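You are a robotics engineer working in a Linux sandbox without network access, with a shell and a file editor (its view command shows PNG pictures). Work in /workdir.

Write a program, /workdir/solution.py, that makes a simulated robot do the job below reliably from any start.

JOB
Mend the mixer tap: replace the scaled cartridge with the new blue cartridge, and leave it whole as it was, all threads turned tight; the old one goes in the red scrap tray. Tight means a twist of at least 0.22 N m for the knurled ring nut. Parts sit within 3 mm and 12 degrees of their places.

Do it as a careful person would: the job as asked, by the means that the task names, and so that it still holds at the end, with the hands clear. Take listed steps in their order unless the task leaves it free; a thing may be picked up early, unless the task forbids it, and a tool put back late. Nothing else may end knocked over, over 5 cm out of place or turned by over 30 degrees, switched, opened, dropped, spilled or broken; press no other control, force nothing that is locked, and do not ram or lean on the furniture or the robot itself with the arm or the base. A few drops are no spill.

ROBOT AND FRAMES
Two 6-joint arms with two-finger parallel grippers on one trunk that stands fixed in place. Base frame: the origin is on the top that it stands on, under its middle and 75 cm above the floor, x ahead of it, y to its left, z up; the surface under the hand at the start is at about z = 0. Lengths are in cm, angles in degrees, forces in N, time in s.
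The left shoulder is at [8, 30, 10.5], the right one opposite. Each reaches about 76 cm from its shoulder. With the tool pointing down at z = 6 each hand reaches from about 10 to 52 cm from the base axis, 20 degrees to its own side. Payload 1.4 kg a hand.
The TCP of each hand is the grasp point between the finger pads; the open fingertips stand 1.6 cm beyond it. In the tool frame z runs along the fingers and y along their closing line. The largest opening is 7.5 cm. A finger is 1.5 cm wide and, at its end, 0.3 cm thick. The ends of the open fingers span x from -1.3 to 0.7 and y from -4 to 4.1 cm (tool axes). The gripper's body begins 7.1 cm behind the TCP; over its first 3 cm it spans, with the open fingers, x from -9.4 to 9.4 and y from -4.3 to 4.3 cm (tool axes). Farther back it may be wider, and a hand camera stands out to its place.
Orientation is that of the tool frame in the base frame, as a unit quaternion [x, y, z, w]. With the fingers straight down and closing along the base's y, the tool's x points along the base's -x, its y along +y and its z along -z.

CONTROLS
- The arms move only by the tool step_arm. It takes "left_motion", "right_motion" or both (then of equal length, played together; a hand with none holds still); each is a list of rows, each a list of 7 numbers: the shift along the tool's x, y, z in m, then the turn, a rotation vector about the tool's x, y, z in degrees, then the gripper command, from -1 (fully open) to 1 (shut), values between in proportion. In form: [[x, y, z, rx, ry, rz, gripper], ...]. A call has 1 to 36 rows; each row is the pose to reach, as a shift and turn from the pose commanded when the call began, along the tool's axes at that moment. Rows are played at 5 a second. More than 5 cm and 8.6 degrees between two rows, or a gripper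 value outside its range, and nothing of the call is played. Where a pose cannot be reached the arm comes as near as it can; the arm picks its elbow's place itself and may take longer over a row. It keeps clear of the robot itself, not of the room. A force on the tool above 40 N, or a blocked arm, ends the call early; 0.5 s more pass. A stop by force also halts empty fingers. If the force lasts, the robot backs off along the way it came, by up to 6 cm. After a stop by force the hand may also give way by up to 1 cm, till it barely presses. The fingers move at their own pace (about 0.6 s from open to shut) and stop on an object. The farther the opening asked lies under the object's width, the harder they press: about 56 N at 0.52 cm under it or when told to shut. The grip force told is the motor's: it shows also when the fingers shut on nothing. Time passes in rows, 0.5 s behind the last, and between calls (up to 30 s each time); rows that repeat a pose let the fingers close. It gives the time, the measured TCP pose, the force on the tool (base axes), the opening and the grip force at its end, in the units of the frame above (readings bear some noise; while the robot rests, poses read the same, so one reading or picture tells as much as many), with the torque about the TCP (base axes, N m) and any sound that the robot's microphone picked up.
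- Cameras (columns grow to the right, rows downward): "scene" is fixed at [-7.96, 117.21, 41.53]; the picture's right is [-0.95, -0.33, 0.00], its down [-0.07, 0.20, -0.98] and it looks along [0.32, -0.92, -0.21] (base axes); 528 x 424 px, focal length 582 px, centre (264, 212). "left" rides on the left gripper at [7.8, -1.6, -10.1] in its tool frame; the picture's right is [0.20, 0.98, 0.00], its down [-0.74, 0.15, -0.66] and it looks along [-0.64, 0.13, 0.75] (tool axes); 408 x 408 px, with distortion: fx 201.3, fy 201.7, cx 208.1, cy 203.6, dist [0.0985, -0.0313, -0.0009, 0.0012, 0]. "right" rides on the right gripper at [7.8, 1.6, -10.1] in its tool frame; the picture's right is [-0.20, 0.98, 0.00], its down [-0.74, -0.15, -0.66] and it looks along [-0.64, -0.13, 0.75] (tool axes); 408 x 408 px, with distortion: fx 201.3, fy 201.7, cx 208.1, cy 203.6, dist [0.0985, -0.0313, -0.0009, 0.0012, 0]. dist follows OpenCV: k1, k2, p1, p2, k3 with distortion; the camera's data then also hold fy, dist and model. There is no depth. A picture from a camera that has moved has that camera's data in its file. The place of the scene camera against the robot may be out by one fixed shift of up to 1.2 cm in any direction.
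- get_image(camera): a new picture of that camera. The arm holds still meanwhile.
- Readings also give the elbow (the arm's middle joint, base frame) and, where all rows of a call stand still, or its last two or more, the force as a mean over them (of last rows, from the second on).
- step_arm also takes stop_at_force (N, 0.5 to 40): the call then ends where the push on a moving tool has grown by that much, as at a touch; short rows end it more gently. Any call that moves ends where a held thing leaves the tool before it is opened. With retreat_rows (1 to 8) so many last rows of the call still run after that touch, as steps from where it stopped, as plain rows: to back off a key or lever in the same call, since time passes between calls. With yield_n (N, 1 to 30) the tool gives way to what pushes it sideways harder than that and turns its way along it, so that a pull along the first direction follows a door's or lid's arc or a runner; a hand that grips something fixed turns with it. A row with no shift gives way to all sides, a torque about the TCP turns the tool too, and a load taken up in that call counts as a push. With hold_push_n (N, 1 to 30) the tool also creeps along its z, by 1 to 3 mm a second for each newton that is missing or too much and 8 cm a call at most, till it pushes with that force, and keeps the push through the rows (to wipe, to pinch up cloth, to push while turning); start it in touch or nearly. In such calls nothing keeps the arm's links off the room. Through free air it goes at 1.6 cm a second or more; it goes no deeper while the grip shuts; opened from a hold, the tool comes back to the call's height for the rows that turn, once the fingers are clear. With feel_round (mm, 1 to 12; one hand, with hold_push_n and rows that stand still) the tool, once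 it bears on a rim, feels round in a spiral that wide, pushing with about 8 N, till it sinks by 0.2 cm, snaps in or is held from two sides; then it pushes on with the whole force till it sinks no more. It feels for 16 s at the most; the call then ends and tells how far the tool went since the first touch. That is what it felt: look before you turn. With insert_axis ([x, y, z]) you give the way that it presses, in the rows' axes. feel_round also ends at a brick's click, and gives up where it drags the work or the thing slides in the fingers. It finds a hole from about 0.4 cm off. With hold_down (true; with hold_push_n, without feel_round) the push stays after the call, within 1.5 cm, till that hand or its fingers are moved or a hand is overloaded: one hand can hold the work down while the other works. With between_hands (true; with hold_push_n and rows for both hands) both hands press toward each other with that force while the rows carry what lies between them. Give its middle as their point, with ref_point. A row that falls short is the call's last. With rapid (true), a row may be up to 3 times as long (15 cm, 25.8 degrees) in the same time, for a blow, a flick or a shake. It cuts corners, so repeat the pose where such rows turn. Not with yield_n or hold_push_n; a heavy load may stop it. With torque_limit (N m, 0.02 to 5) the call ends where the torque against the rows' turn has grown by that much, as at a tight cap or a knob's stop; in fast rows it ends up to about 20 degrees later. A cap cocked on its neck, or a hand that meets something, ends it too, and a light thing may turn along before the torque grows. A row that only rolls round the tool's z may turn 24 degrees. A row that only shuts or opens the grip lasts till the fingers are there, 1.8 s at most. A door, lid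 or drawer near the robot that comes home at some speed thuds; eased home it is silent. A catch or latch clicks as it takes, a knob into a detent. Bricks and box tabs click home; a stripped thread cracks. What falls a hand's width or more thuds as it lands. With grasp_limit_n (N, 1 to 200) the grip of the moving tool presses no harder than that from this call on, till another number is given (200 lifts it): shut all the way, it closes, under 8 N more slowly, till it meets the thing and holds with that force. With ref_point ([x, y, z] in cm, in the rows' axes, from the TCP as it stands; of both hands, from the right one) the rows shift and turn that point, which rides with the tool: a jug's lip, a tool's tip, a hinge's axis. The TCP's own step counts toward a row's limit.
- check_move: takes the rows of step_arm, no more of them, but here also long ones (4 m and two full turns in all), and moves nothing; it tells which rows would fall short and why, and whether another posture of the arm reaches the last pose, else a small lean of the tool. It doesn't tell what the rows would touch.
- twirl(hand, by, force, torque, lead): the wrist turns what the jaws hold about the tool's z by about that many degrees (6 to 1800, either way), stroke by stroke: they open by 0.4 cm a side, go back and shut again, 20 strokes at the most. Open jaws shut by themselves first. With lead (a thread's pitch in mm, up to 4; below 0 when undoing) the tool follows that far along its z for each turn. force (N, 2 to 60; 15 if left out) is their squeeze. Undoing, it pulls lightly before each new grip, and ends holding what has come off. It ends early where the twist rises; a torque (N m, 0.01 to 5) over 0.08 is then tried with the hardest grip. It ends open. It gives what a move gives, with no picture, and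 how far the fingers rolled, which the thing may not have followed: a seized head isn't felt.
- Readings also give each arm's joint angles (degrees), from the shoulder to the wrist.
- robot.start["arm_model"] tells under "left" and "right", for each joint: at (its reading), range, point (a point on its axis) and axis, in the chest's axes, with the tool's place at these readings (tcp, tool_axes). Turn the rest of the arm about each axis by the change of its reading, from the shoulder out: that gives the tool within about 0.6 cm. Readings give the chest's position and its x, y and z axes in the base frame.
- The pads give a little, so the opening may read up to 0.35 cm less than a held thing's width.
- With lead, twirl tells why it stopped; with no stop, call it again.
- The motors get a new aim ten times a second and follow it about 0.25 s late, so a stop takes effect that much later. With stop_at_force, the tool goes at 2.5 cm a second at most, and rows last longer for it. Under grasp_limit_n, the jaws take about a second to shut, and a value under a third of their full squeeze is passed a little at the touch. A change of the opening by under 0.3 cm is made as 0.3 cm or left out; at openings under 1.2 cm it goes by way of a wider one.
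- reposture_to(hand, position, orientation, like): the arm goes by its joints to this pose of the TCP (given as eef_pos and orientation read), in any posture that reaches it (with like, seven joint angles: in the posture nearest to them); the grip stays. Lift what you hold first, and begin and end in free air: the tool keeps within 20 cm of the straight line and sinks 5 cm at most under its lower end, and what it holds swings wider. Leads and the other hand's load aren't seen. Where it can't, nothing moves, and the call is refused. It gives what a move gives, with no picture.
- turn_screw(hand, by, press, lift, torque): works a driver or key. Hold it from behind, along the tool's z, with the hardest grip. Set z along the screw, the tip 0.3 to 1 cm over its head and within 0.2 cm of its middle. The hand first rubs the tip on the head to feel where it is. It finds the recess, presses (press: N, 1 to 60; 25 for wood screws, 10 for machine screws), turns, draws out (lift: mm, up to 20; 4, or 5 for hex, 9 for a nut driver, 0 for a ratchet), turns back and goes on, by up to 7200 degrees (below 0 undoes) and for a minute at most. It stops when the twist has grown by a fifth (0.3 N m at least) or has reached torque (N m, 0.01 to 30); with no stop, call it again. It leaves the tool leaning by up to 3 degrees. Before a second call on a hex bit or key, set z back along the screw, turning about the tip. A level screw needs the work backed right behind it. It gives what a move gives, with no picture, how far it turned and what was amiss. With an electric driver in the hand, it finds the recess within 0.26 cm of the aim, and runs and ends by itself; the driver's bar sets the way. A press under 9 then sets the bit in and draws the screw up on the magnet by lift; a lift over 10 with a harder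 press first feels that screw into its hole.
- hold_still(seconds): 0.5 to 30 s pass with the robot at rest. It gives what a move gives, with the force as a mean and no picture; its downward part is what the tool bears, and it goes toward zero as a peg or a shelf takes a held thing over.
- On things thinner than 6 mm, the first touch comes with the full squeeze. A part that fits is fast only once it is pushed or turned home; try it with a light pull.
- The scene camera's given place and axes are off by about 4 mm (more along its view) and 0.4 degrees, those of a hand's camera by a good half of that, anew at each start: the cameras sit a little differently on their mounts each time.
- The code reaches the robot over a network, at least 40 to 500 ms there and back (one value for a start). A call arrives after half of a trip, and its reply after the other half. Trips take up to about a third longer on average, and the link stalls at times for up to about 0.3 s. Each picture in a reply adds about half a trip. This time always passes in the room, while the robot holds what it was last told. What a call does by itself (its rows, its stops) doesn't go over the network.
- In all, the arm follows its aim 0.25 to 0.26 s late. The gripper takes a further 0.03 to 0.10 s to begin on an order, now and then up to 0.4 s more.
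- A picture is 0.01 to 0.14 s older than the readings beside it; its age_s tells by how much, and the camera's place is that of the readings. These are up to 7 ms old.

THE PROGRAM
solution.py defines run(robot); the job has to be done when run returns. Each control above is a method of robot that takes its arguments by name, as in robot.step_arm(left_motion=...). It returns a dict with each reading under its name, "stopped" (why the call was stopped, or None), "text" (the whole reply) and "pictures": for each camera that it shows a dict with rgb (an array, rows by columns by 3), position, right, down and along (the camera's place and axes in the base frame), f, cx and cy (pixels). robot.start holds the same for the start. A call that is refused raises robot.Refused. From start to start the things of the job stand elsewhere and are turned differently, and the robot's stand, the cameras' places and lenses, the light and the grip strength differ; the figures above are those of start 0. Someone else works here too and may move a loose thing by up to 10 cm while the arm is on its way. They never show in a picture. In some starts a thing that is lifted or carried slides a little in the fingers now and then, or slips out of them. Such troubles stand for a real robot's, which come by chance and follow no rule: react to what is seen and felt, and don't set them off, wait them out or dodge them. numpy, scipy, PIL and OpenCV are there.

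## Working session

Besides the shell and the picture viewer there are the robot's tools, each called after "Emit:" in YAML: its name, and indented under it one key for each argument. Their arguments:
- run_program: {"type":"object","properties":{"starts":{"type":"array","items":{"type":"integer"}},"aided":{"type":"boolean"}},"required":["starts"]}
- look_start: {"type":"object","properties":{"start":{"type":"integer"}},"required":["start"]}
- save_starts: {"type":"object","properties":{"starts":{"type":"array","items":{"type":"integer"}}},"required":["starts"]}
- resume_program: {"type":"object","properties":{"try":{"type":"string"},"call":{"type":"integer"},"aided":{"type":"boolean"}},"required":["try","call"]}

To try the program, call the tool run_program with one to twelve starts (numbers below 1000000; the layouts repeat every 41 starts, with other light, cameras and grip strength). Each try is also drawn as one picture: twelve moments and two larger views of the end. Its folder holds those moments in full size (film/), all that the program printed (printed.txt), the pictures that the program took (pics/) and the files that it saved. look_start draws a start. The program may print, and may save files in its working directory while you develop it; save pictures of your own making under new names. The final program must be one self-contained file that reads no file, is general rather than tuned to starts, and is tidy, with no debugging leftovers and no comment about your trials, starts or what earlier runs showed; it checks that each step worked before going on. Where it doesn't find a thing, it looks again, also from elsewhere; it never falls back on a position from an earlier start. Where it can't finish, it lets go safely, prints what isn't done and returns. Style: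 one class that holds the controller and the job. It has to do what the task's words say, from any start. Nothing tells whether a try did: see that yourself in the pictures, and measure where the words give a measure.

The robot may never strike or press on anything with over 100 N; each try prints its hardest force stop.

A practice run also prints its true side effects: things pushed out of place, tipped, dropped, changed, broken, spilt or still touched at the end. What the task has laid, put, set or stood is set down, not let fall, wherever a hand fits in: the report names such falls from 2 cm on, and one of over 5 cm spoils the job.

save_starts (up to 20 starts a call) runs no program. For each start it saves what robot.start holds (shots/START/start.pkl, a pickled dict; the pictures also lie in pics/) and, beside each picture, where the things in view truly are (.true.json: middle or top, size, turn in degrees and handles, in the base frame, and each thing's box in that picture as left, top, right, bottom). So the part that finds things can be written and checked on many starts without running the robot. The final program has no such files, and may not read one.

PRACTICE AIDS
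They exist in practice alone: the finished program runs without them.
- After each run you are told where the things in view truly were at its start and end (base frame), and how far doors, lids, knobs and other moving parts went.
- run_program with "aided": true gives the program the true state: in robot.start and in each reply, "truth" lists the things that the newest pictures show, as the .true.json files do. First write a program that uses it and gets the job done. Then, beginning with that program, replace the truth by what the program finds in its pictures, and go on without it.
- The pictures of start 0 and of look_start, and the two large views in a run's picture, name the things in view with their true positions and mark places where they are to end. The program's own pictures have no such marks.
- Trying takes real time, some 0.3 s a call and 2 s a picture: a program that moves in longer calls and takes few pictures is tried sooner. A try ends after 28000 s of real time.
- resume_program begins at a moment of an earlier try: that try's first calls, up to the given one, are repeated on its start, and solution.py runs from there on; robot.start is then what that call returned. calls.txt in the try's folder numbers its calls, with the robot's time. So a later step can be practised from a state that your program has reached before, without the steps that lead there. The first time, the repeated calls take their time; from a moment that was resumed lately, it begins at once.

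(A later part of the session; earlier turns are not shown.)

```bash
cd /workdir && sed -n 1,400p src/job.py
```

```text
def part(radius, height, seat, entry, rim, guided, width, hold, squeeze, past=0.0, push=0.0, press=None, keyed=False, snaps=False):
    """What the job knows of a part.

    seat: its height on the tap; entry: the height it must clear; rim: how far above its seat the close fit begins;
    guided: how far above its seat it must stay upright;
    width, hold, squeeze: its width at the grip, the grip's height on it and the grip's force in N;
    past: how near its seat it is once past every rim; push: the force in N that it is put on with;
    press: the opening of the fingers for pressing it home from above.
    """
    return SimpleNamespace(**locals())


PARTS = {
    'old cartridge': part(1.25, 6.82, 6.7, 9.7, 3.0, 3.3, 1.6, 5.15, 200),
    'new cartridge': part(1.25, 6.82, 6.7, 9.7, 3.0, 3.8, 1.6, 5.15, 200, 0.2, 12, 0.0, keyed=True),
    'nut': part(2.0, 1.38, 8.77, 13.55, 2.3, 2.3, 3.9, 1.85, 200, 0.85, 7),
    'dome': part(2.3, 2.25, 8.55, 13.55, 1.65, 2.0, 4.5, 1.85, 35, 0.7, 15, 2.4, snaps=True),
    'collar': part(1.33, 0.9, 10.78, 13.55, 1.3, 1.5, 2.55, 1.88, 15, 0.3, 7, 2.0),
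    'lever': part(1.9, 2.38, 12.0, 13.55, 1.55, 2.3, 3.7, 1.85, 200, 0.6, 20, 1.0, keyed=True, snaps=True),
}
JOINTS = [0, 1, 3, 4, 5, 6]
CLEAR = 18.0
FINGERTIP = 1.56
TOUCH = 7.0
PITCH = 0.15
WAIST = frame(UP * 10)
BOARD_TOP, TRAY_FLOOR = 1.1, 0.4
LEAN = 42.0
LEAFLET = 46.5


def pinch(height, azimuth, lean=0.0):
    """The tool's pose with the middle of its pads at about this height over the origin."""
    return upright(UP * (height + abs(lean) / 200), azimuth) @ frame(axes=turn([0, -lean, 0]) @ DOWN) @ frame([0.1, 0, -1])


def grip_on(name, azimuth, lean=0.0):
    """The tool's pose in a part's frame when it grips that part."""
    return pinch(PARTS[name].hold - 1, azimuth, lean)


def attitude(pose):
    return ('standing', 'lying', 'inverted')[round(tilt_of(pose) / 90)]


def shape_of(name, pose):
    """The stack of shapes that a part shows when it rests on something in this pose."""
    special = f'{attitude(pose)} {name}'
    return {special if special in SHAPES else name: 0.0}


def rests_of(name):
    """The poses in which a part can rest on level ground, over the place where it is gripped."""
    spec = PARTS[name]
    rests = [np.eye(4)] + [frame([-side * (spec.hold - 0.8), 0, spec.radius], turn([0, 90 * side, 0]) @ turn(UP * 7 * side))
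                           for side in ((1, -1) if name == 'lever' else (1,))]
    return rests + [frame(UP * spec.height, turn([0, 180, 0]))] * (f'inverted {name}' in SHAPES)


def footing(name, pose):
    """The frame on the ground under the place where a part is gripped, and the part's rest in that frame.

    For a fallen part, the frame's x is the direction that has to be turned upward.
    """
    spec, tilt, across = PARTS[name], tilt_of(pose), np.cross(UP, pose[:3, 2])
    gripped = carry(pose, UP * (spec.hold - 0.8))
    pose = frame(gripped, turn(across / (norm(across) + 1e-9) * (90 * round(tilt / 90) - tilt))) @ frame(-gripped) @ pose
    ground = {'standing': levelled(pose), 'lying': upright(gripped - UP * spec.radius, bearing_of(pose[:3, 2])),
              'inverted': upright(carry(pose, UP * spec.height), bearing_of(-pose[:3, 1]))}[attitude(pose)]
    return ground, inv(ground) @ pose


def by_key(name, pic, pose):
    """The pose of a part; that of the new cartridge is turned to where the picture shows its key."""
    yaw = key_turn(pic, pose) if name == 'new cartridge' and attitude(pose) == 'standing' else None
    return raised(pose, 0, yaw) if yaw and abs(yaw) > 4 else pose


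def crowding(points, tool, opening):
    """A cost for how many of the points lie in or close to the hand."""
    local = carry(inv(tool), points[np.abs(points[:, :2] - tool[:2, 3]).max(1) < 18])
    camera = (local[:, 2] < -6.5) & (local[:, 0] > 0) & (local[:, 0] < 11) & (np.abs(local[:, 1]) < 4.5)
    return 25 * np.sqrt((in_gripper(local, opening, 0.3) | camera).sum()) + 2 * np.sqrt(in_gripper(local, opening, 1.0).sum())


def azimuth_of(tool):
    return yaw_of(tool[:3, :3] @ DOWN)


def above(pose, height):
    return frame(UP * height) @ pose


def at_height(pose, height):
    return frame([*pose[:2, 3], height], pose[:3, :3])


def levelled(pose, height=0.0):
    """The pose stood upright, and raised by height."""
    return upright(pose[:3, 3] + UP * height, yaw_of(pose))


class TapRepair:
    """The controller of the two arms, and the job. A step that fails raises RuntimeError."""

    def __init__(self, robot):
        self.robot, self.reading = robot, robot.start
        self.fitted = {'tap': 0.0}
        self.fitted.update((name, PARTS[name].seat) for name in ('old cartridge', 'nut', 'dome', 'collar', 'lever'))
        self.loose, self.astray, self.heard, self.twists = {}, set(), set(), [0.1] * 3
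        self.holding = self.held = self.first_held = self.held_rest = None
        self.arms = {hand: self.prepare_arm(hand) for hand in ('right', 'left')}

    # Readings and pictures

    def prepare_arm(self, hand):
        given, chest = self.robot.start['arm_model'][hand], np.array(self.robot.start['chest position'])
        axis = np.array(given['axis'])[JOINTS]
        model = SimpleNamespace(
            at=np.array(given['at'])[JOINTS], range=np.array(given['range'])[JOINTS],
            axis=axis / np.linalg.norm(axis, axis=1)[:, None], point=np.array(given['point'])[JOINTS] + chest,
            tool=frame(given['tcp'] + chest, Rotation.from_matrix(np.transpose(given['tool_axes'])).as_matrix()))
        arm = self.arm = SimpleNamespace(hand=hand, model=model, base=model.point[0] * [1, 1, 0], offset=np.zeros(6),
                                         bias=np.zeros(6), grip=-1.0, table=0.0, drag=0.0, pictures=[], places={},
                                         mount_support=0.0, in_step=True)
        arm.command = self.joints()
        first = self.robot.start['pictures'][hand]
        arm.mount = arm.given_mount = inv(forward(model, arm.command)[0]) @ self.camera_pose(first)
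        self.fit_mount(self.picture(first))
        return arm

    def read(self, key):
        return np.array(self.reading[f'{self.arm.hand}_{key}'], float)

    def joints(self):
        return solve(self.arm.model, frame(self.read('eef_pos'), Rotation.from_quat(self.read('orientation')).as_matrix()))

    def pose_at(self, joints):
        """Where the tool truly is when the joints read these angles."""
        return forward(self.arm.model, joints + self.arm.offset)[0]

    def tool(self):
        return self.pose_at(self.joints())

    @staticmethod
    def camera_pose(data):
        axes = np.transpose([data['right'], data['down'], data['along']])
        return frame(data['position'], Rotation.from_matrix(axes).as_matrix())

    def picture(self, data=None):
        arm = self.arm
        data = data or self.robot.get_image(camera=arm.hand)['pictures'][arm.hand]
        pic = SimpleNamespace(rgb=np.float32(data['rgb']), focal=np.array([data['f'], data.get('fy', data['f'])]),
                              centre=np.array([data['cx'], data['cy']]), dist=data.get('dist', np.zeros(5)),
                              opening=float(self.read('grip_width')),
                              joints=solve(arm.model, self.camera_pose(data) @ inv(arm.given_mount)))
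        pic.edges = edge_maps(pic.rgb)
        arm.pictures = arm.pictures[-7:] + [pic]
        return self.placed(pic)

    def placed(self, pic):
        pic.tool = self.pose_at(pic.joints)
        pic.pose = pic.tool @ self.arm.mount
        return pic

    def fit_mount(self, pic):
        """Corrects the camera's place on the hand by the outline of the open fingers."""
        arm = self.arm
        fit = match(pic, {'fingers': 0.0}, pic.tool, [0.3] * 6, arm.mount, reaches=(12, 8, 5, 3, 2, 1.5))
        if fit.support > max(arm.mount_support + 0.1, 0.5):
            arm.mount, arm.mount_support = inv(fit.pose) @ pic.pose, fit.support
        note('mount', arm.hand, arm.mount[:3, 3], fit.support)  #DBG
        self.placed(pic)

    # Motion

    def joints_for(self, pose, margin=2.0):
        """The readings at which the tool truly has this pose, or None if it is out of reach."""
        model = self.arm.model
        joints = solve(model, pose)
        if joints is not None:
            joints = joints - self.arm.offset
            if (joints > model.range[:, 0] + margin).all() and (joints < model.range[:, 1] - margin).all():
                return joints
        return None

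    def leaned(self, pose):
        """The readings for this pose, with the tool leaning outward as little as its reach demands."""
        across = np.cross(pose[:3, 3] - self.arm.base, UP)
        for lean in np.r_[0:10, 10:62:2]:
            joints = self.joints_for(frame(pose[:3, 3], turn(across / norm(across) * lean) @ pose[:3, :3]))
            if joints is not None:
                return joints
        raise RuntimeError('a place is out of reach')

    def line(self, start, end):
        step = step_of(inv(start) @ end)
        count = int(max(norm(step[:3]) / 1.5, norm(step[3:]) / 20)) + 1
        return [self.leaned(start @ nudge(step * k / count)) for k in range(1, count + 1)]

    def play(self, path, pace=3.0, swing=8.0, **options):
        """Moves through a list of joint readings, by at most pace and swing in a row. Tells what stopped it."""
        arm, rows = self.arm, []
        last = arm.command
        for joints in path:
            joints = np.clip(joints + arm.bias, arm.model.range[:, 0] + 0.4, arm.model.range[:, 1] - 0.4)
            count = 1
            while True:
                between = np.linspace(last, joints, count + 1)
                poses = [forward(arm.model, each)[0] for each in between]
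                steps = [step_of(inv(a) @ b) for a, b in zip(poses, poses[1:])]
                excess = max(max(norm(step[:3]) / pace, norm(step[3:]) / swing) for step in steps)
                if excess <= 1:
                    break
                count = int(np.ceil(count * excess))
            rows += zip(between[1:], poses[1:])
            last = joints
        rows.append(rows[-1])
        while rows:
            origin = inv(forward(arm.model, arm.command)[0])
            steps = [step_of(origin @ pose) for _, pose in rows[:36]]
            steps = steps[:next((k for k, step in enumerate(steps) if norm(step[3:]) > 171), 36)]
            motion = [[*map(float, step[:3] / 100), *map(float, step[3:]), arm.grip] for step in steps]
            self.reading = self.robot.step_arm(**{f'{arm.hand}_motion': motion}, **options)
            arm.command, rows = rows[len(steps) - 1][0], rows[len(steps):]
            text, stopped = self.reading['text'], self.reading['stopped']
            trace(self, len(steps))  #DBG
            self.heard.update(sound for sound in ('snap', 'pop') if sound in text)
            if stopped or 'out of reach' in text or 'commanded pose is now' in text:
                arm.command, arm.bias, arm.in_step, rows = self.joints(), np.zeros(6), False, []
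            if self.holding and self.read('grip_width') < PARTS[self.holding].width - 0.8:
                self.lose_hold()
        return stopped

    def aimed(self):
        """The pose that the tool is meant to have."""
        return self.pose_at(self.arm.command - self.arm.bias)

    def glide(self, goal, **options):
        """Moves the tool in a straight line."""
        return self.play(self.line(self.aimed(), goal), **options)

    def get_in_step(self):
        """After a stop, makes the robot's commanded pose and the program's agree again. Needs free air."""
        arm = self.arm
        arm.command, arm.bias, arm.in_step = self.joints(), np.zeros(6), True
        self.reading = self.robot.reposture_to(hand=arm.hand, position=self.read('eef_pos').tolist(),
                                               orientation=self.read('orientation').tolist(),
                                               like=self.read('joint angles').tolist())

    def travel(self, goal, opening=None):
        """Moves the tool by way of a height that clears everything on the table."""
        if not self.arm.in_step:
            self.glide(at_height(self.tool(), max(self.tool()[2, 3], CLEAR)))
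            self.get_in_step()
        here = self.tool()
        self.arm.bias = np.zeros(6)
        if opening is not None:
            self.arm.grip = max(-1.0, 1 - 2 * opening / 7.5)
        start, end = (at_height(pose, max(pose[2, 3], CLEAR)) for pose in (here, goal))
        rise, top = self.line(here, start), self.leaned(end)
        count = int(np.abs(top - rise[-1]).max() / 20) + 1
        over = [self.pose_at(joints) for joints in np.linspace(rise[-1], top, count + 1)[1:-1]]
        over = [self.leaned(at_height(pose, max(pose[2, 3], CLEAR))) for pose in over]
        if self.play(rise + rise[-1:] + over + [top, top] + self.line(end, goal)):
            raise RuntimeError('the arm was stopped on its way')

    def trim(self, goal, gain=0.7):
        """Shifts the commands against the joints' friction, by how far the tool rests from goal."""
        self.arm.bias = np.clip(self.arm.bias + gain * (self.leaned(goal) - self.joints()), -2.0, 2.0)

    def settle(self, goal, within=0.08):
        self.glide(goal, pace=1.0)
        for _ in range(4):
            error = step_of(inv(self.pose_at(self.leaned(goal))) @ self.tool())
            if norm(error[:3]) < within and norm(error[3:]) < 0.7:
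                break
            self.trim(goal)
            self.play([self.leaned(goal)])

    def stay(self, rows=3, **options):
        self.play([self.arm.command - self.arm.bias] * rows, **options)

    def view(self, point, height=25.0, back=7.0, azimuth=0.0):
        """Takes a picture of a spot on the table from above."""
        outward = point - self.arm.base
        distance = norm(outward[:2])
        back = np.clip(back, distance - 32, distance - 17) if height > 22 else back
        self.travel(upright([*point[:2], height], bearing_of(outward) + azimuth) @ frame([-back, 0, 0], DOWN),
                    opening=None if self.holding else 7.5)
        return self.picture()

    def rest(self):
        """Takes the hand up and to its own side."""
        self.travel(upright(self.arm.base + UP * 24, 25 * (self.arm.hand == 'left')) @ frame([18, 0, 0], DOWN), opening=7.5)

    # Finding things

    def in_hand(self, pic):
        return [(self.holding, pic.tool @ self.held)] if self.holding else []

    def on_tap(self):
        tap = self.arm.places.get('plate')
        return [] if tap is None else [(name, raised(tap, height)) for name, height in self.fitted.items()]

    def stack_of(self, slab):
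        return self.fitted if slab == 'plate' else {slab: 0.0}

    def find_flat(self, slab):
        """Searches the table for the tap's plate, the board or the tray. Gives the picture and the fit."""
        arm = self.arm
        hints = sorted((find_slab(self.placed(pic), slab) for pic in arm.pictures), key=lambda hint: -hint[1])
        spots = [pose[:3, 3] for pose, score in hints[:1] if score > 0.28]
        spots += [arm.places[slab][:3, 3]] if slab in arm.places else []
        spots += [carry(upright(arm.base, -np.sign(arm.base[1]) * bearing), [reach, 0, 0])
                  for reach in (32, 45) for bearing in (40, 5, 65) + (-25,) * (arm.hand == 'left')]
        for spot in spots:
            for _ in range(2):
                pic = self.view(spot)
                rough, score = find_slab(pic, slab, self.in_hand(pic))
                note('slab', slab, rough[:2, 3], yaw_of(rough), score)  #DBG
                if score < 0.28 or norm(rough[:2, 3] - spot[:2]) < 6:
                    break
                spot = rough[:3, 3]
            if score > 0.35:
                doubt = (2, 2, 0.3, 0.6, 0.6, 6) if arm.offset.any() else (2, 2, 2, 4, 4, 6)
                flat = match(pic, {slab: 0.0}, above(rough, arm.table), doubt, others=self.in_hand(pic), reaches=(14, 9, 6, 3)).pose
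                shift = frame([0, 1.5 * (slab == 'plate'), 0])
                fits = [match(pic, self.stack_of(slab), raised(flat, 0, yaw) @ shift, doubt, WAIST, self.in_hand(pic),
                              reaches=(4, 3, 2, 1.5) if slab == 'plate' else (9, 5, 3, 2)) for yaw in (0, 90, 180, 270)]
                fit = max(fits, key=lambda each: each.support)
                note('fits', [round(each.support, 2) for each in fits], fit.pose[:3, 3], yaw_of(fit.pose))  #DBG
                show(pic, self.stack_of(slab), fit, self.in_hand(pic))  #DBG
                if fit.support > 0.45:
                    arm.places[slab] = fit.pose
                    return pic, fit
        raise RuntimeError(f'the {slab} was not found')

    def calibrate(self):
        """Finds the tap and, from several views of it, how far the joints' readings are off."""
        arm = self.arm
        pic, fit = self.find_flat('plate')
        guess = np.r_[np.zeros(6), fit.pose[:2, 3], 0, yaw_of(fit.pose)]
        spread = np.array([1.5, 1.5, 1.5, 4, 4, 4, 10, 10, 0.4, 20])
        views, state = [], guess

        def misfit(values):
            tap = inv(upright(values[6:9], values[9]) @ WAIST)
            errors = [weight @ step_of(tap @ forward(arm.model, joints + values[:6])[0] @ seen @ WAIST)
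                      for joints, seen, weight in views]
            return np.concatenate(errors + [(values - guess) / spread])

        for stance in ((21, 4, -50), (19, 3, -100), (19, 3, 0), (19, 3, 100), (20, 4, 50), (18, -1, 0), None):
            if fit.support > 0.5:
                noise = np.linalg.inv(fit.information) + np.diag([0.04] * 3 + [0.1] * 3) ** 2
                views.append((pic.joints, inv(pic.tool) @ fit.pose, np.linalg.cholesky(np.linalg.inv(noise)).T))
                state = least_squares(misfit, state, loss='cauchy', f_scale=3).x
                arm.offset, arm.table, arm.places['plate'] = state[:6], state[8], upright(state[6:9], state[9])
                note('calib', state, np.percentile(np.abs(misfit(state)), [85, 100]), fit.support)  #DBG
            if stance:
                pic = self.view(arm.places['plate'][:3, 3], *stance)
                fit = match(pic, self.fitted, arm.places['plate'], (1, 1, 1, 2, 2, 4), WAIST, search=22,
                            reaches=(7, 5, 3, 2, 1.5, 1.5))
                show(pic, self.fitted, fit)  #DBG
        if len(views) < 5 or np.percentile(np.abs(misfit(state)), 85) > 4:
            raise RuntimeError('the views of the tap do not agree')

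    def track(self, slab, pic):
        """Updates the place of the tap, the board or the tray from a picture. Tells if it is still there."""
        guess = at_height(levelled(self.arm.places[slab]), self.arm.table)
        for search in (6, 25):
            fit = match(pic, self.stack_of(slab), guess, (0.6, 0.6, 0.2, 0.2, 0.2, 2), WAIST, self.in_hand(pic), search)
            if fit.support > 0.55:
                break
        note('track', slab, step_of(inv(guess @ WAIST) @ fit.pose @ WAIST), 'support', fit.support, fit.count)  #DBG
        show(pic, self.stack_of(slab), fit, self.in_hand(pic))  #DBG
        if fit.support > 0.45:
            self.arm.places[slab] = fit.pose
        return fit.support > 0.45

    def tap_in(self, pic):
        """The tap's pose by this picture; if it has gone, it is searched for and the step fails."""
        if not self.track('plate', pic):
            self.find_flat('plate')
            raise RuntimeError('the tap has moved')
        return self.arm.places['plate']

    def looks_like(self, name, pic, pose):
        """Whether the colour at this pose is that of the part."""
        radius, height, low, high = {'new cartridge': (0.9, 2.7, -3, -0.15), 'old cartridge': (0.9, 2.7, 0.1, 0.7),
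                                     'collar': (1.12, 0.8, 0.6, 3), 'nut': (1.5, 1.3, 0.1, 0.7)}.get(name, (1.3, 2.2, -0.3, 0.13))
        theta = np.radians(np.arange(0, 360, 15))
        points = carry(pose, np.c_[radius * np.cos(theta), radius * np.sin(theta), height + 0 * theta])
        points = points[visible(pic, points)]
        note('  tint', name, np.median(tint(pic, points), 1) if len(points) else None)  #DBG
        return len(points) > 3 and low < np.median(tint(pic, points)[1]) < high

    def spot_part(self, name, pic):
```

```bash
cd /workdir && sed -n 400,780p src/job.py
```

```text
    def spot_part(self, name, pic):
        """The pose of a loose part that is still about where it was, or None."""
        ground, rest = footing(name, self.loose[name])
        guess, spread = ground @ rest, (1, 1, 0.12, 0.4, 0.4, 4)
        if name in self.astray:
            guess, spread = self.loose[name], (1, 1, 0.25, 1.5, 1.5, 4)
        fit = match(pic, shape_of(name, guess), guess, spread, inv(rest) @ frame(UP), self.on_tap(), 14)
        note('spot', name, fit.pose[:3, 3], yaw_of(fit.pose), 'tilt', tilt_of(fit.pose), 'moved', fit.pose[:3, 3] - guess[:3, 3], 'support', fit.support, fit.count)  #DBG
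        show(pic, shape_of(name, guess), fit, self.on_tap())  #DBG
        return by_key(name, pic, fit.pose) if fit.support > 0.5 and self.looks_like(name, pic, fit.pose) else None

    def beyond(self, slab, points):
        """How far points lie outside the outline of the board, the plate or the tray."""
        if slab not in self.arm.places:
            return np.full(np.shape(points)[:-1], np.inf)
        local = carry(inv(levelled(self.arm.places[slab])), points)[..., :2] + [0, 1.5 * (slab == 'plate')]
        return (np.abs(local) - np.array(SLABS[slab][0]) / 2).max(-1)

    def ground_at(self, points):
        """The height of the surface under points."""
        on_slab = np.minimum(self.beyond('board', points), self.beyond('plate', points)) < 0
        return self.arm.table + BOARD_TOP * on_slab + TRAY_FLOOR * (self.beyond('tray', points) < 0)

    def fits_near(self, name, pic, place, reach):
        """For each way that a part can rest, its best fit with its middle within reach of a place."""
        middle, others = [0, -2.8 * (name == 'lever'), PARTS[name].height / 2], self.on_tap()
        place = np.r_[place[:2], self.ground_at(place)]
        search, fits = int(1.2 * reach * pic.focal[0] / norm(pic.pose[:3, 3] - place)), []
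        for rest in rests_of(name):
            stack, centre = shape_of(name.replace('new', 'old'), rest), inv(rest) @ frame(carry(rest, middle))
            found = []
            for yaw in range(0, 360, 8) if name == 'lever' or attitude(rest) == 'lying' else (0,):
                guess = upright(place, yaw) @ frame(carry(rest, middle) * [-1, -1, 0]) @ rest
                points, tangents = seen_edges(pic, stack, guess, others)
                found.append((best_shift(pic, *pixels_and_normals(pic, guess, points, tangents), search)[1]
                              if len(points) > 30 else -1, guess))
            refined = []
            for _, guess in sorted(found, key=lambda each: -each[0])[:2]:
                pose = match(pic, stack, guess, (3, 3, 0.1, 0.5, 0.5, 5), centre, others, search).pose
                refined.append(match(pic, stack, pose, (1, 1, 0.3, 2, 2, 5), centre, others, 2))
            fits.append(max(refined, key=lambda each: each.score))
            fits[-1].middle = carry(fits[-1].pose, middle)
        return fits

    def examine(self, name, place):
        """Looks at a place closely from three sides. Gives the pose of the part that is there, or None."""
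        height = 17.0 if norm((place - self.arm.places['plate'][:3, 3])[:2]) < 18 else 12.5
        views = []
        for azimuth in (0, 70, -70):
            pic = self.view(place, height, 3.0, azimuth)
            fits = self.fits_near(name, pic, place, 2.0)
            best = max(fits, key=lambda each: each.score)
            note('examine', name, best.middle, [f't{tilt_of(each.pose):.0f} s{each.support:.2f} e{each.score:.0f}' for each in fits])  #DBG
            show(pic, shape_of(name, best.pose), best, self.on_tap())  #DBG
            if best.support > 0.52 and best.score > 14 and self.looks_like(name, pic, best.pose):
                views.append((pic, fits))
                place = best.middle
            elif azimuth and not views:
                break
        if len(views) < 2:
            return None
        rest = np.argmax(np.sum([[fit.score for fit in fits] for _, fits in views], 0) + 12 * np.eye(len(fits))[0] * (name == 'collar'))
        views = sorted(((pic, fits[rest]) for pic, fits in views), key=lambda each: -each[1].score)
        if name == 'new cartridge' and rest == 0:
            views = [(pic, fit) for pic, fit in views if key_turn(pic, fit.pose) is not None] or views
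        return by_key(name, views[0][0], views[0][1].pose)

    def find_part(self, name):
        """Searches for a loose part: where it was, then all over the table, then on the tap."""
        arm, last = self.arm, self.loose[name][:3, 3]
        inward = -np.sign(arm.base[1])
        spots = [carry(upright(arm.base, inward * bearing), [reach, 0, 0]) for reach, bearings in (
            (14, (60, 0, -60)), (25, (70, 40, 5, -30, -65, -100)), (39, (60, 35, 5, -25, -55))) for bearing in bearings]
        tried = [pose[:3, 3] for other, pose in self.loose.items() if other != name and other not in self.astray]
        for spot in [last] + sorted((spot for spot in spots if spot[1] > -30), key=lambda each: norm(each - last)):
            pic = self.view(spot, 19.0 if norm(spot - arm.base) > 18 else 12.5, 3.0)
            fits = [max(self.fits_near(name, pic, place, 3.5 if name == 'lever' else 2.5), key=lambda each: each.score)
                    for place in odd_spots(pic, arm.table + 1.8, self.on_tap())[:24]]
            note('search', name, spot, len(fits), [(each.middle, round(each.score), round(each.support, 2)) for each in sorted(fits, key=lambda each: -each.score)[:3]])  #DBG
            show(pic, {}, None, self.on_tap())  #DBG
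            for fit in sorted(fits, key=lambda each: -each.score)[:4]:
                if (fit.score > 12 and fit.support > 0.5 and fit.middle[0] < 48 and self.looks_like(name, pic, fit.pose)
                        and all(norm((fit.middle - place)[:2]) > 2 for place in tried)):
                    tried.append(fit.middle)
                    pose = self.examine(name, fit.middle)
                    if pose is not None:
                        self.loose[name] = pose
                        parked = tilt_of(pose) < 6 and self.beyond('board', pose[:3, 3]) < -PARTS[name].radius
                        (self.astray.discard if parked else self.astray.add)(name)
                        return
        self.view(arm.places['plate'][:3, 3], 18.0, 0.0)
        gap, support = self.height_on_tap(name, np.arange(0, PARTS[name].guided + 0.5, 0.3))
        if support < 0.6:
            raise RuntimeError(f'the {name} was not found')
        self.fitted[name] = PARTS[name].seat + gap
        self.astray.discard(name)
        del self.loose[name]
        raise RuntimeError(f'the {name} has fallen onto the tap')

    def pose_of(self, name):
        return raised(self.arm.places['plate'], self.fitted[name]) if name in self.fitted else self.loose[name]

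    def sight(self, name):
        """Looks at a part that is to be gripped; if it has gone, it is searched for and the step fails."""
        pic = self.picture()
        if name in self.fitted:
            self.tap_in(pic)
        else:
            pose = self.spot_part(name, pic)
            if pose is None or norm(step_of(inv(self.loose[name]) @ pose)[3:]) > 25:
                self.find_part(name)
                raise RuntimeError(f'the {name} has moved')
            self.loose[name] = pose
        return self.pose_of(name)

    def check_held(self, pic):
        """Measures how the held part sits between the fingers."""
        name, pads = self.holding, inv(self.held) @ frame(UP * 0.8)
        stack = {name: 0.0} if attitude(self.held_rest) == 'standing' else shape_of(name, self.held_rest)
        fit = match(pic, stack, pic.tool @ self.held, (0.12, 0.05, 0.12, 0.6, 1.5, 2), pads, self.on_tap(), 5)
        if fit.support < 0.7:
            slid = [match(pic, stack, pic.tool @ frame(UP * slide, turn([0, tip, 0])) @ self.held, (0.4, 0.08, 0.4, 1.5, 8, 8),
                          pads, self.on_tap(), 10, (5, 3, 2, 1.5)) for slide in (0, 0.5, 1.0, 1.5) for tip in (-12, 0, 12)]
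            fit = max([fit] + slid, key=lambda each: each.support + 0.12 * (each is fit))
        note('held', name, step_of(inv(pic.tool @ self.held @ pads) @ fit.pose @ pads), 'support', fit.support, fit.count)  #DBG
        show(pic, stack, fit, self.on_tap())  #DBG
        if fit.support > 0.42:
            self.held = inv(pic.tool) @ by_key(name, pic, fit.pose)
        return fit.support > 0.42

    def has_slid(self):
        """Whether the held part has moved so far in the fingers that it needs a new grip."""
        gripped = UP * (PARTS[self.holding].hold - 0.8)
        return (norm(carry(self.held, gripped) - carry(self.first_held, gripped)) > 0.6
                or tilt_of(inv(self.first_held) @ self.held) > (6 if self.holding == 'nut' else 10))

    def clutter(self, name):
        """Points within the things on the table, but for this part."""
        table = self.arm.table
        grid = np.stack(np.meshgrid(np.arange(-8, 58, 0.6), np.arange(-45, 72, 0.6), np.arange(0.9, 15) + table), -1).reshape(-1, 3)
        x, y, z = (grid - UP * table).T
        solid = (self.ground_at(grid) > grid[:, 2]) | (np.abs(self.beyond('tray', grid) + 0.3) < 0.45) & (z < 2.2)
        solid |= (np.abs(x - LEAFLET - 0.73 * z) < 0.4) & (np.abs(y - self.arm.places['plate'][1, 3]) < 30)
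        solid |= (np.hypot(x, y) < 7) | (np.hypot(x - 6, np.abs(y) - 30) < 4)
        for other, pose in self.on_tap() + [each for each in self.loose.items() if each[0] != name]:
            solid |= inside(SHAPES[other], carry(inv(pose), grid), 0.15)
        return grid[solid]

    # Gripping and setting down

    def effort(self, pose, rise, grip):
        """How awkward it is to hold a part by this grip from a pose up to rise above it."""
        joints = [self.joints_for(raised(pose, height) @ grip, 3.5) for height in (rise, 0)]
        return np.inf if joints[0] is None or joints[1] is None else abs(joints[0][5]) / 15

    def best_grip(self, name, source, rise, target=None, target_rise=0.0):
        """The grip that leans least and lets a part go up from source and down to target. Gives its cost too."""
        azimuths = np.array([60, 75, 90, 105, 120, 270] if name == 'lever' else range(0, 360, 15))
        best, clutter = (np.inf, None), self.clutter(name) if name in self.loose else np.zeros((0, 3))
        clutter = clutter[clutter[:, 2] > source[2, 3] + 0.4]
        for lean in (0,) if name == 'nut' else range(0, 42, 3):
            if lean >= best[0]:
                break
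            grips = [grip_on(name, azimuth, lean) for azimuth in azimuths]
            costs = lean + np.array([self.effort(source, rise, grip) + crowding(clutter, source @ grip, PARTS[name].width + 2.2)
                                     for grip in grips])
            if target is not None:
                later = np.array([self.effort(target, target_rise, grip) for grip in grips])
                costs += later if PARTS[name].keyed else later.min()
            if PARTS[name].keyed:
                costs += np.abs(wrap(azimuths - 90)) / 8
            if costs.min() < best[0]:
                best = costs.min(), grips[costs.argmin()]
        return best

    def best_turn(self, target, rise):
        """The target, turned about its axis as suits the arm that holds a part."""
        return min((raised(target, 0, yaw) for yaw in range(0, 360, 15)),
                   key=lambda pose: self.effort(pose, rise, self.held_rest @ inv(self.held)))

    def close(self, name):
        self.arm.grip = 1.0
        self.stay(6, grasp_limit_n=PARTS[name].squeeze)
        if abs(self.read('grip_width') - PARTS[name].width) > 0.4:
            self.open(PARTS[name].width + 2)
            raise RuntimeError(f'the fingers missed the {name}')

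    def open(self, opening):
        self.holding = None
        self.arm.grip = max(-1.0, 1 - 2 * opening / 7.5)
        self.stay(3)

    def come_to(self, name, grip, opening):
        """Brings the fingers to a part, looking on the way."""
        hover = max(3.5, 15.2 - self.fitted[name] - PARTS[name].hold + FINGERTIP) if name in self.fitted else 3.5
        self.travel(above(self.pose_of(name) @ grip, hover), opening)
        for _ in range(3):
            before = self.pose_of(name)
            pose = self.sight(name)
            if norm(pose[:2, 3] - before[:2, 3]) < 0.6:
                break
            self.glide(above(pose @ grip, hover))
        self.glide(above(pose @ grip, 2.0), pace=1.0)
        self.trim(above(pose @ grip, 2.0))
        self.settle(above(pose @ grip, 0.7), 0.15)
        goal = self.sight(name) @ grip
        if name in self.astray or attitude(pose) != 'standing':
            goal = above(goal, max(self.sink(above(goal, 0.1), 0.5, TOUCH, 0.0), 0))
        self.settle(goal, 0.11)

    def take_hold(self, name):
        self.close(name)
        self.holding, self.held = name, inv(self.tool()) @ self.pose_of(name)
        self.held[1, 3] -= carry(self.held, UP * (PARTS[name].hold - 0.8))[1]
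        self.first_held, self.held_rest = self.held, footing(name, self.pose_of(name))[1]

    def grasp(self, name, grip):
        if grip is None:
            raise RuntimeError(f'the {name} is out of reach')
        note('GRASP', name, step_of(grip @ frame(axes=DOWN)))  #DBG
        self.come_to(name, grip, PARTS[name].width + 2.2)
        self.take_hold(name)

    def lose_hold(self):
        name, self.holding = self.holding, None
        if name not in self.fitted:
            self.loose[name] = at_height(levelled(self.tool()), self.arm.table)
            self.astray.add(name)
        raise RuntimeError(f'the {name} slipped out of the fingers')

    def push(self):
        """How hard the tool presses down, beyond the joints' friction."""
        return self.read('contact_force')[2] - self.arm.drag

    def sink(self, goal, free, limit, lowest=-0.9):
        """Lowers the tool toward goal till it presses with limit or a part snaps in. Gives its height above goal.

        More than free above goal it should meet nothing; there it is steered onto the line that leads down to goal.
        """
        height, step, drags = self.aimed()[2, 3] - goal[2, 3], 0.3, []
        self.heard.clear()
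        while True:
            height -= step
            stopped = self.glide(above(goal, height))
            *aside, actual = (self.tool() - goal)[:3, 3]
            step = 0.3 if self.push() < 12 else 0.15
            note('  sink', height, actual, np.array(aside))  #DBG
            if actual > free and actual - height < 0.5:
                drags.append(self.read('contact_force')[2])
                self.arm.drag = np.clip(np.median(drags), 0, 8)
                self.trim(above(goal, height), 0.7)
                if actual < free + 0.45 and norm(aside) > 0.08 and len(drags) < 9:
                    step = 0.06
            elif self.push() > limit and actual - height > 0.1 or self.read('contact_force')[2] > 33:
                return actual
            if stopped or 'snap' in self.heard or actual < lowest or height < actual - 2.5:
                return actual

    def unload(self):
        """Takes the push off the tool where it has got to."""
        self.glide(at_height(self.aimed(), self.tool()[2, 3] + 0.05), pace=0.4)

    def let_go(self, rise=3.5):
        self.open(PARTS[self.holding].width + 1.4)
        self.glide(above(self.aimed(), rise), pace=1.0)

    def touch_down(self, target):
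        """Lowers the held part from just above a pose till the ground bears it."""
        goal = target @ inv(self.held)
        self.settle(above(goal, 1.5), 0.2)
        if not -0.9 < self.sink(goal, 0.5, TOUCH) < 0.7:
            raise RuntimeError(f'the {self.holding} does not come to rest where it should')
        self.unload()
        self.loose[self.holding] = self.tool() @ self.held

    def set_down(self, ground):
        """Sets the held part down on a frame on the ground, the way up that it was gripped."""
        self.travel(above(ground @ self.held_rest @ inv(self.held), 2.6))
        self.check_held(self.picture())
        self.touch_down(ground @ self.held_rest)
        self.astray.discard(self.holding)
        self.let_go()

    def pick_up(self, name, grip):
        self.grasp(name, grip)
        del self.loose[name]
        self.glide(above(self.aimed(), 2.0), pace=0.5)
        self.check_held(self.picture())

    def free_spot(self):
        """A pose on the board for the held part, away from the other parts and from the tap."""
        name, arm = self.holding, self.arm
        pic = self.view(arm.places['board'][:3, 3], 20.0, 3.0)
        if not self.track('board', pic):
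            pic = self.find_flat('board')[0]
        board = at_height(levelled(arm.places['board']), arm.table + BOARD_TOP)
        taken = [(arm.places['plate'][:2, 3], 15.0), (carry(arm.places['plate'], [0, -9, 0])[:2], 10.0), (arm.base[:2], 18.0)]
        for other, pose in self.loose.items():
            if other != name:
                taken.append((pose[:2, 3], 10.0 if 'cartridge' in other else 7.0))
                taken += [(carry(pose, [0, -6, 0])[:2], 6.0)] * (other == 'lever')
        for spot in odd_spots(pic, board[2, 3] + 1, self.in_hand(pic)):
            if self.beyond('board', spot) < -1.8 and all(norm(spot[:2] - point) > 4 for point, _ in taken):
                note('unknown thing at', spot)  #DBG
                taken.append((spot[:2], 7.0))
        options, grip = [], inv(self.held)
        for x in np.arange(-7.5, 7.6, 1):
            for y in np.arange(-8.5, 8.6, 1):
                place = carry(board, [x, y, 0])
                for aside in (0, 45, -45, 90, -90):
                    pose = upright(place, bearing_of(place - arm.base) + aside - azimuth_of(grip))
                    ends = [place, carry(pose, [0, -6, 0])] if name == 'lever' else [place]
                    room = min(norm(end[:2] - point) - gap + 5 * k for k, end in enumerate(ends) for point, gap in taken)
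                    cost = abs(norm((place - arm.base)[:2]) - 27) / 6 - norm([x, y]) / 4 - min(room, 0.5) * 10 + abs(aside) / 5
                    options.append((cost, pose, [grip]))
        return self.clearest(name, options, PARTS[name].width + 1.4)[0]

    # Fallen parts

    def clearest(self, name, options, opening):
        """Of several (cost, ground frame, tool poses in it), the one that best keeps clear of the things on the table."""
        clutter, best = self.clutter(name), (np.inf, None, None)
        for cost, ground, tools in sorted(options, key=lambda each: each[0]):
            for tool in tools:
                if cost < best[0]:
                    cost += crowding(clutter[clutter[:, 2] > ground[2, 3] + 0.4], ground @ tool, opening)
                if cost < best[0]:
                    cost += self.effort(ground, 3.5, tool)
            if cost < best[0]:
                best = cost, ground, tools
        if best[1] is None:
            raise RuntimeError(f'the {name} is out of reach')
        note('clearest', best[0], best[1][:3, 3], yaw_of(best[1]), step_of(best[2][0] @ frame(axes=DOWN)))  #DBG
        return best[1:]

    def gather(self, name):
        """Picks a part up from wherever it has fallen, as it lies."""
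        pose = self.loose[name]
        ground, rest = footing(name, pose)
        height = PARTS[name].hold - 1 if attitude(rest) == 'standing' else 0.95
        azimuths = (0, 180) if attitude(rest) == 'lying' else range(0, 360, 15)
        if name == 'lever':
            handle = bearing_of(-rest[:3, 1])
            azimuths = [handle + side + aside for side in (0, 180) for aside in (-30, -15, 0, 15, 30)]
        options = [(abs(lean), ground, [pinch(height, azimuth, lean)]) for azimuth in azimuths for lean in range(-36, 37, 6)]
        self.pick_up(name, inv(pose) @ ground @ self.clearest(name, options, PARTS[name].width + 2.2)[1][0])

    def free_lane(self):
        """A frame on level ground for the held part, with room for the hand to lean either way along its x."""
        arm, options = self.arm, []
        around = np.array([[x, y, 0] for x in (-4.5, 4.5) for y in (-4.5, 4.5)])
        others = [pose[:2, 3] for pose in (arm.places['plate'], *self.loose.values())]
        for reach in (24, 28, 32):
            for bearing in range(-20, 100, 6):
                place = carry(upright(arm.base, bearing), [reach, 0, 0])
                if np.ptp(self.ground_at(place + around)) == 0 and place[1] < arm.places['board'][1, 3] + 24:
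                    cost = 5 * max(0, 13 - min(norm(place[:2] - other) for other in others)) + 4 * (self.beyond('board', place) > 0)
                    options += [(cost + abs(reach - 28) / 2, upright(place + UP * self.ground_at(place), bearing + side + aside),
                                 [pinch(0.9, 0, -LEAN), pinch(1.4, 0, 90 - LEAN), self.held_rest @ inv(self.held)])
                                for side in (90, -90) for aside in (0, -25, 25)]
        return self.clearest(self.holding, options, PARTS[self.holding].width + 2.2)[0]

    def turn_up(self, name):
        """Grips a fallen part with the hand leaning one way, and sets it down with the hand leaning the other.

        That stands a cartridge up. A ring is then on its edge, and is drawn over onto its underside in a light grip.
        """
        spec, pose = PARTS[name], self.sight(name)
        ground, rest = footing(name, pose)
        low, high = (spec.radius, spec.hold - 0.8) if 'cartridge' in name else (min(spec.height - 0.55, 1.3), spec.radius)
        if hasattr(self, 'ground'): ground = vars(self).pop('ground'); ground[:3, 3] = pose[:3, 3]; rest = inv(ground) @ pose  #DBG
        self.grasp(name, inv(pose) @ ground @ pinch(max(low - 0.2, 0.85), 0, -LEAN))
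        self.astray.add(name)
        target = ground @ frame(UP * high, turn([0, -90, 0])) @ frame(-UP * low) @ rest
        self.glide(above(self.aimed(), high + 2), pace=0.5)
        self.glide(above(target @ inv(self.held), 2.6))
        self.picture()  #DBG
        self.touch_down(target)
        self.picture()  #DBG
        if 'cartridge' not in name:
            start, spoke = self.aimed(), np.array([spec.height - low, 0, high])
```

```bash
cd /workdir && sed -n 780,1100p src/job.py
```

```text
            start, spoke = self.aimed(), np.array([spec.height - low, 0, high])
            self.stay(3, grasp_limit_n=3)
            shifts = [turn([0, -angle, 0]) @ spoke - spoke - UP * 0.3 for angle in range(0, 61, 10)]
            self.play([self.leaned(frame(ground[:3, :3] @ shift) @ start) for shift in shifts], pace=0.2)
            self.picture()  #DBG
        self.let_go()

    def push_over(self, name):
        """Tips a ring that stands on its edge onto its underside with the shut fingers."""
        spec, ground = PARTS[name], footing(name, self.loose[name])[0]
        ends = spec.height - spec.hold + 2.3, 0.6 - spec.hold - 0.6 * spec.radius
        options = [(abs(lean) + min(azimuth % 180, -azimuth % 180) / 10, ground,
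                    [frame([x, 0, 0]) @ pinch(1.6 * spec.radius + 0.4, azimuth, lean) for x in ends])
                   for azimuth in range(0, 360, 30) for lean in range(0, 31, 10)]
        start, end = (ground @ tool for tool in self.clearest(name, options, 0.0)[1])
        self.travel(above(start, 2.5), opening=0.0)
        self.settle(start, 0.15)
        self.glide(end, pace=0.25)
        self.glide(above(end, 3.5), pace=1.0)

    def put_by(self, name):
        """Stands a part that is off the tap on the board, whichever way it has fallen."""
        for _ in range(6):
            if not self.holding:
                self.find_part(name)
                if name not in self.astray:
                    return
                if attitude(self.loose[name]) == 'lying' and 'cartridge' not in name:
                    self.push_over(name)
                    continue
                self.gather(name)
            if attitude(self.held_rest) == 'standing':
                self.set_down(self.free_spot())
                self.sight(name)
                return
            self.set_down(self.free_lane())
            self.turn_up(name)
        raise RuntimeError(f'the {name} cannot be stood up')

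    # Work on the tap

    def draw_off(self, name):
        """Pulls the held part up until it is clear of the tap."""
        spec, start = PARTS[name], self.aimed()
        rise = spec.seat + spec.guided - (inv(self.arm.places['plate']) @ start @ self.held)[2, 3]
        if self.glide(above(start, rise), pace=0.25) or self.tool()[2, 3] < start[2, 3] + rise - 1.0:
            raise RuntimeError(f'the {name} does not come off')
        del self.fitted[name]
        self.glide(above(start, rise + max(spec.entry + 1.5 - spec.seat - spec.guided, 0)), pace=0.6)
        pic = self.picture()
        self.check_held(pic)
        self.track('plate', pic)

    def strokes(self):
        """The grips on the nut at the two ends of a turning stroke, as azimuths on the tap."""
        tap = self.arm.places['plate']
        middle = bearing_of(tap[:3, 3] - self.arm.base) - yaw_of(tap)
        return middle - 84, middle + 84

    def round_nut(self, start, end, lift):
        """Moves the tool about the nut from one azimuth to another."""
        nut = raised(self.pose_of('nut'), lift)
        self.play([self.leaned(nut @ grip_on('nut', azimuth)) for azimuth in np.linspace(start, end, int(abs(end - start) / 15) + 2)[1:]])

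    def wind(self, start, end, lift):
        """Turns the gripped nut in steps till it resists. Gives the twist that it bore over three steps, in N m."""
        way, now, twists, borne = np.sign(end - start), start, [0.0] * 3, 0.0
        while abs(end - now) > 0.5 and borne < 0.5:
            step = way * min(14 if twists[-1] < 0.18 else 3, abs(end - now))
            self.fitted['nut'] += step * PITCH / 360
            self.round_nut(now, now + step, lift)
            now += step
            self.twists.append(-way * self.read('torque')[2])
            twists.append(self.twists[-1] - np.median(self.twists))
            borne = max(borne, twists[-1] if twists[-1] > 0.85 else min(twists[-3:]))
            drift = norm(self.tool()[:2, 3] - self.aimed()[:2, 3])
            note('  step', round(now - start), round(twists[-1], 2), drift)  #DBG
            if drift > 0.9:
                break
        if twists[-1] > 0.18:
            self.round_nut(now, now - way * twists[-1] * 7, lift)
        return borne

    def regrip_nut(self, azimuth):
        tap = self.arm.places['plate']
        middle = np.mean(self.strokes())
        self.open(PARTS['nut'].width + 1.8)
        self.round_nut(middle + wrap(azimuth_of(inv(tap) @ self.aimed()) - middle), azimuth, 0.2)
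        self.fitted['nut'] = PARTS['nut'].seat + np.clip(self.seat_gap('nut'), 0, 0.6)
        self.settle(self.pose_of('nut') @ grip_on('nut', azimuth), 0.12)
        self.take_hold('nut')

    def nut_is_free(self):
        """Pulls lightly on the nut and tells if it follows."""
        start, before = self.aimed(), self.tool()[2, 3]
        for pull in np.arange(0.2, 2.0, 0.2):
            self.glide(above(start, pull))
            risen, force = self.tool()[2, 3] - before, -self.read('contact_force')[2] - 1.5 * self.arm.drag
            note('  pull', pull, risen, self.read('contact_force'))  #DBG
            if force > 8:
                break
            if risen > 0.6:
                return True
        self.glide(start)
        return False

    def unscrew(self):
        low, high = self.strokes()
        self.grasp('nut', grip_on('nut', low))
        for _ in range(14):
            self.wind(low, high, 0.12)
            if self.nut_is_free():
                self.held = inv(self.tool()) @ raised(self.pose_of('nut'), self.tool()[2, 3] - (self.pose_of('nut') @ grip_on('nut', 0))[2, 3])
                return
            self.regrip_nut(low)
        raise RuntimeError('the nut does not come off')

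    def take_off(self, name):
        if name == 'nut':
            self.unscrew()
        else:
            self.grasp(name, self.best_grip(name, self.pose_of(name), PARTS[name].guided)[1])
        self.draw_off(name)

    def remove(self, name):
        if name in self.fitted:
            self.take_off(name)
        self.put_by(name)

    def scrap_cost(self, hand):
        """The cheapest way for this hand to take the old cartridge from the tap to the tray: cost, grip and place."""
        self.arm = self.arms[hand]
        places = {**self.arms['right'].places, **self.arms['left'].places, **self.arm.places}
        tray = at_height(levelled(places['tray']), self.arm.table + TRAY_FLOOR)
        outward = tray[:3, 3] - self.arm.base
        tray[:3, 3] -= outward * [1, 1, 0] / norm(outward) * np.clip(norm(outward) - 40, 0, 2.5)
        source = raised(places['plate'], PARTS['old cartridge'].seat)
        return (*self.best_grip('old cartridge', source, PARTS['old cartridge'].guided, tray, 3.0), tray)

    def choose_scrap_hand(self):
        costs = {hand: self.scrap_cost(hand)[0] for hand in ('right', 'left')}
        note('scrap costs', costs)  #DBG
        if costs['left'] > max(20, costs['right']):
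            self.rest()
            self.arm = self.arms['right']
            self.calibrate()

    def scrap(self):
        name = 'old cartridge'
        if name in self.fitted:
            self.find_flat('tray')
            self.grasp(name, self.scrap_cost(self.arm.hand)[1])
            self.draw_off(name)
        if not self.holding:
            self.find_part(name)
            self.gather(name)
        self.find_flat('tray')
        self.set_down(self.best_turn(self.scrap_cost(self.arm.hand)[2], 3.0))
        self.sight(name)
        self.find_flat('tray')
        if self.beyond('tray', carry(self.loose[name], UP * 3.4)) > -1.5:
            raise RuntimeError(f'the {name} is not in the tray')
        del self.loose[name]
        if self.arm.hand == 'right':
            self.rest()
            self.arm = self.arms['left']

    def aim(self, yaw, height):
        """Holds the part over the tap's axis at this height and looks at both. Gives the pose of its seat."""
        for _ in range(4):
            self.settle(raised(self.arm.places['plate'], height, yaw) @ inv(self.held), 0.15)
            pic = self.picture()
            if not self.check_held(pic) or self.has_slid():
                raise RuntimeError(f'the {self.holding} does not sit right in the fingers')
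            tap = self.tap_in(pic)
            error = step_of(inv(raised(tap, height, yaw)) @ pic.tool @ self.held)
            note('aim', error)  #DBG
            if norm(error[:2]) < 0.25 and abs(error[5]) < 2:
                break
        return raised(tap, PARTS[self.holding].seat, yaw)

    def put_on(self, name):
        """Lowers the held part onto the tap till it is past every rim. Gives the tool's pose with the part seated.

        Where the part lands on a rim, it is lifted and tried again a little aside, along a spiral.
        """
        spec, tap = PARTS[name], self.arm.places['plate']
        yaw = 0.0 if spec.keyed else yaw_of(inv(tap) @ self.best_turn(raised(tap, spec.seat), spec.guided))
        if name == 'nut':
            yaw = self.strokes()[1] - azimuth_of(inv(self.held))
        self.travel(raised(tap, spec.entry + 1.9, yaw) @ inv(self.held))
        pic = self.picture()
        self.check_held(pic)
        self.tap_in(pic)
        for count in range(12):
            seat = self.aim(yaw, spec.seat + spec.rim + 1.6)
            aside = carry(upright([0, 0, 0], 137.5 * count), [0.08 * np.sqrt(count), 0, 0])
            goal = seat @ frame(aside) @ inv(self.held)
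            gap = self.sink(goal, spec.rim + 0.25, TOUCH)
            if name == 'new cartridge' and gap < spec.rim - 0.5:
                gap = self.sink(goal, np.inf, spec.push + count)
            note('landed', name, gap, aside)  #DBG
            if gap < spec.past:
                return goal
            if name == 'new cartridge' and gap < 1.2:
                yaw = -yaw + 4 * (yaw <= 0)
        raise RuntimeError(f'the {name} does not go on')

    def height_on_tap(self, name, gaps):
        """How far a part on the tap stands above its seat by a picture, tried from these gaps, and how well it fits."""
        pic = self.picture()
        seat = raised(self.tap_in(pic), PARTS[name].seat)
        below = [each for each in self.on_tap() if each[0] != name]
        fit = max((match(pic, shape_of(name, seat), raised(seat, gap), (0.06, 0.06, 0.3, 1.5, 1.5, 5), frame(UP), below)
                   for gap in gaps), key=lambda each: each.support)
        note('seat gap', name, step_of(inv(seat) @ fit.pose), fit.support)  #DBG
        show(pic, shape_of(name, seat), fit, below)  #DBG
        return (inv(seat) @ fit.pose)[2, 3], fit.support

    def seat_gap(self, name):
        gap, support = self.height_on_tap(name, (0.0, 0.3, 0.6, 1.0, 1.5))
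        if support < 0.45:
            raise RuntimeError(f'the {name} is not seen on the tap')
        return gap

    def press_home(self, name):
        """Presses on a part from above with the fingertips."""
        spec = PARTS[name]
        lift = spec.height + FINGERTIP - spec.hold
        grip = above(self.best_grip(name, raised(self.pose_of(name), lift), 1.0)[1], lift)
        self.come_to(name, above(grip, 1.0), spec.press)
        self.sink(raised(self.arm.places['plate'], spec.seat) @ grip, 0.7, 28)
        self.glide(at_height(self.aimed(), 17.5), pace=1.0)
        self.open(spec.width + 1.4)

    def screw_on(self):
        low, high = self.strokes()
        self.fitted['nut'] = (inv(self.arm.places['plate']) @ self.tool())[2, 3] - PARTS['nut'].hold
        slips = 0
        for count in range(14):
            twist = self.wind(high, low, -0.1)
            note('stroke', count, twist)  #DBG
            slips += twist > 0.35
            if twist > 0.5 or slips == 3:
                return
            self.regrip_nut(high)
        raise RuntimeError('the nut does not get tight')

    def refit(self, name):
        spec = PARTS[name]
        if name in self.fitted:
            self.take_off(name)
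        if self.holding or name in self.astray or attitude(self.loose[name]) != 'standing':
            self.put_by(name)
        self.pick_up(name, self.best_grip(name, self.loose[name], 3.5, raised(self.arm.places['plate'], spec.seat), spec.guided)[1])
        goal = self.put_on(name)
        self.fitted[name] = spec.seat
        if name == 'nut':
            self.screw_on()
        else:
            if spec.snaps and 'snap' not in self.heard:
                self.sink(goal, np.inf, spec.push)
            self.unload()
        self.fitted[name] = spec.seat
        self.let_go(spec.entry + 2.5 - spec.seat)
        gap = self.seat_gap(name)
        if spec.press is not None and (gap > 0.2 or spec.snaps and 'snap' not in self.heard):
            self.press_home(name)
            gap = self.seat_gap(name)
        if gap > 0.28:
            self.fitted[name] += gap
            raise RuntimeError(f'the {name} is not in its seat')

    def look_round(self):
        self.arm = self.arms['right']
        self.find_flat('tray')
        self.rest()
        self.arm = self.arms['left']
        self.calibrate()
        self.loose['new cartridge'] = self.find_flat('board')[1].pose
        self.find_part('new cartridge')

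    def back_off(self):
        """Lets go of a part that is still on the tap, and takes the hand up."""
        if self.holding in self.fitted:
            self.glide(self.tool())
            self.open(PARTS[self.holding].width + 1.4)
        self.glide(at_height(self.aimed(), max(self.tool()[2, 3], CLEAR)), pace=0.6)

    def steps(self):
        return ([(self.look_round,)] + [(self.remove, name) for name in ('lever', 'collar', 'dome', 'nut')]
                + [(self.choose_scrap_hand,), (self.scrap,)]
                + [(self.refit, name) for name in ('new cartridge', 'nut', 'dome', 'collar', 'lever')] + [(self.rest,)])

    def work(self):
        for index, (step, *names) in enumerate(self.steps()):
            if checkpoint(self, index, step, names): continue  #DBG
            for attempt in range(6):
                try:
                    if attempt:
                        self.back_off()
                    step(*names)
                    break
                except (RuntimeError, self.robot.Refused) as trouble:
                    note('TROUBLE', trouble, traceback.extract_tb(trouble.__traceback__)[-2:][0].name)  #DBG
                    print(trouble)
            else:
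                return


def run(robot):
    TapRepair(robot).work()
```

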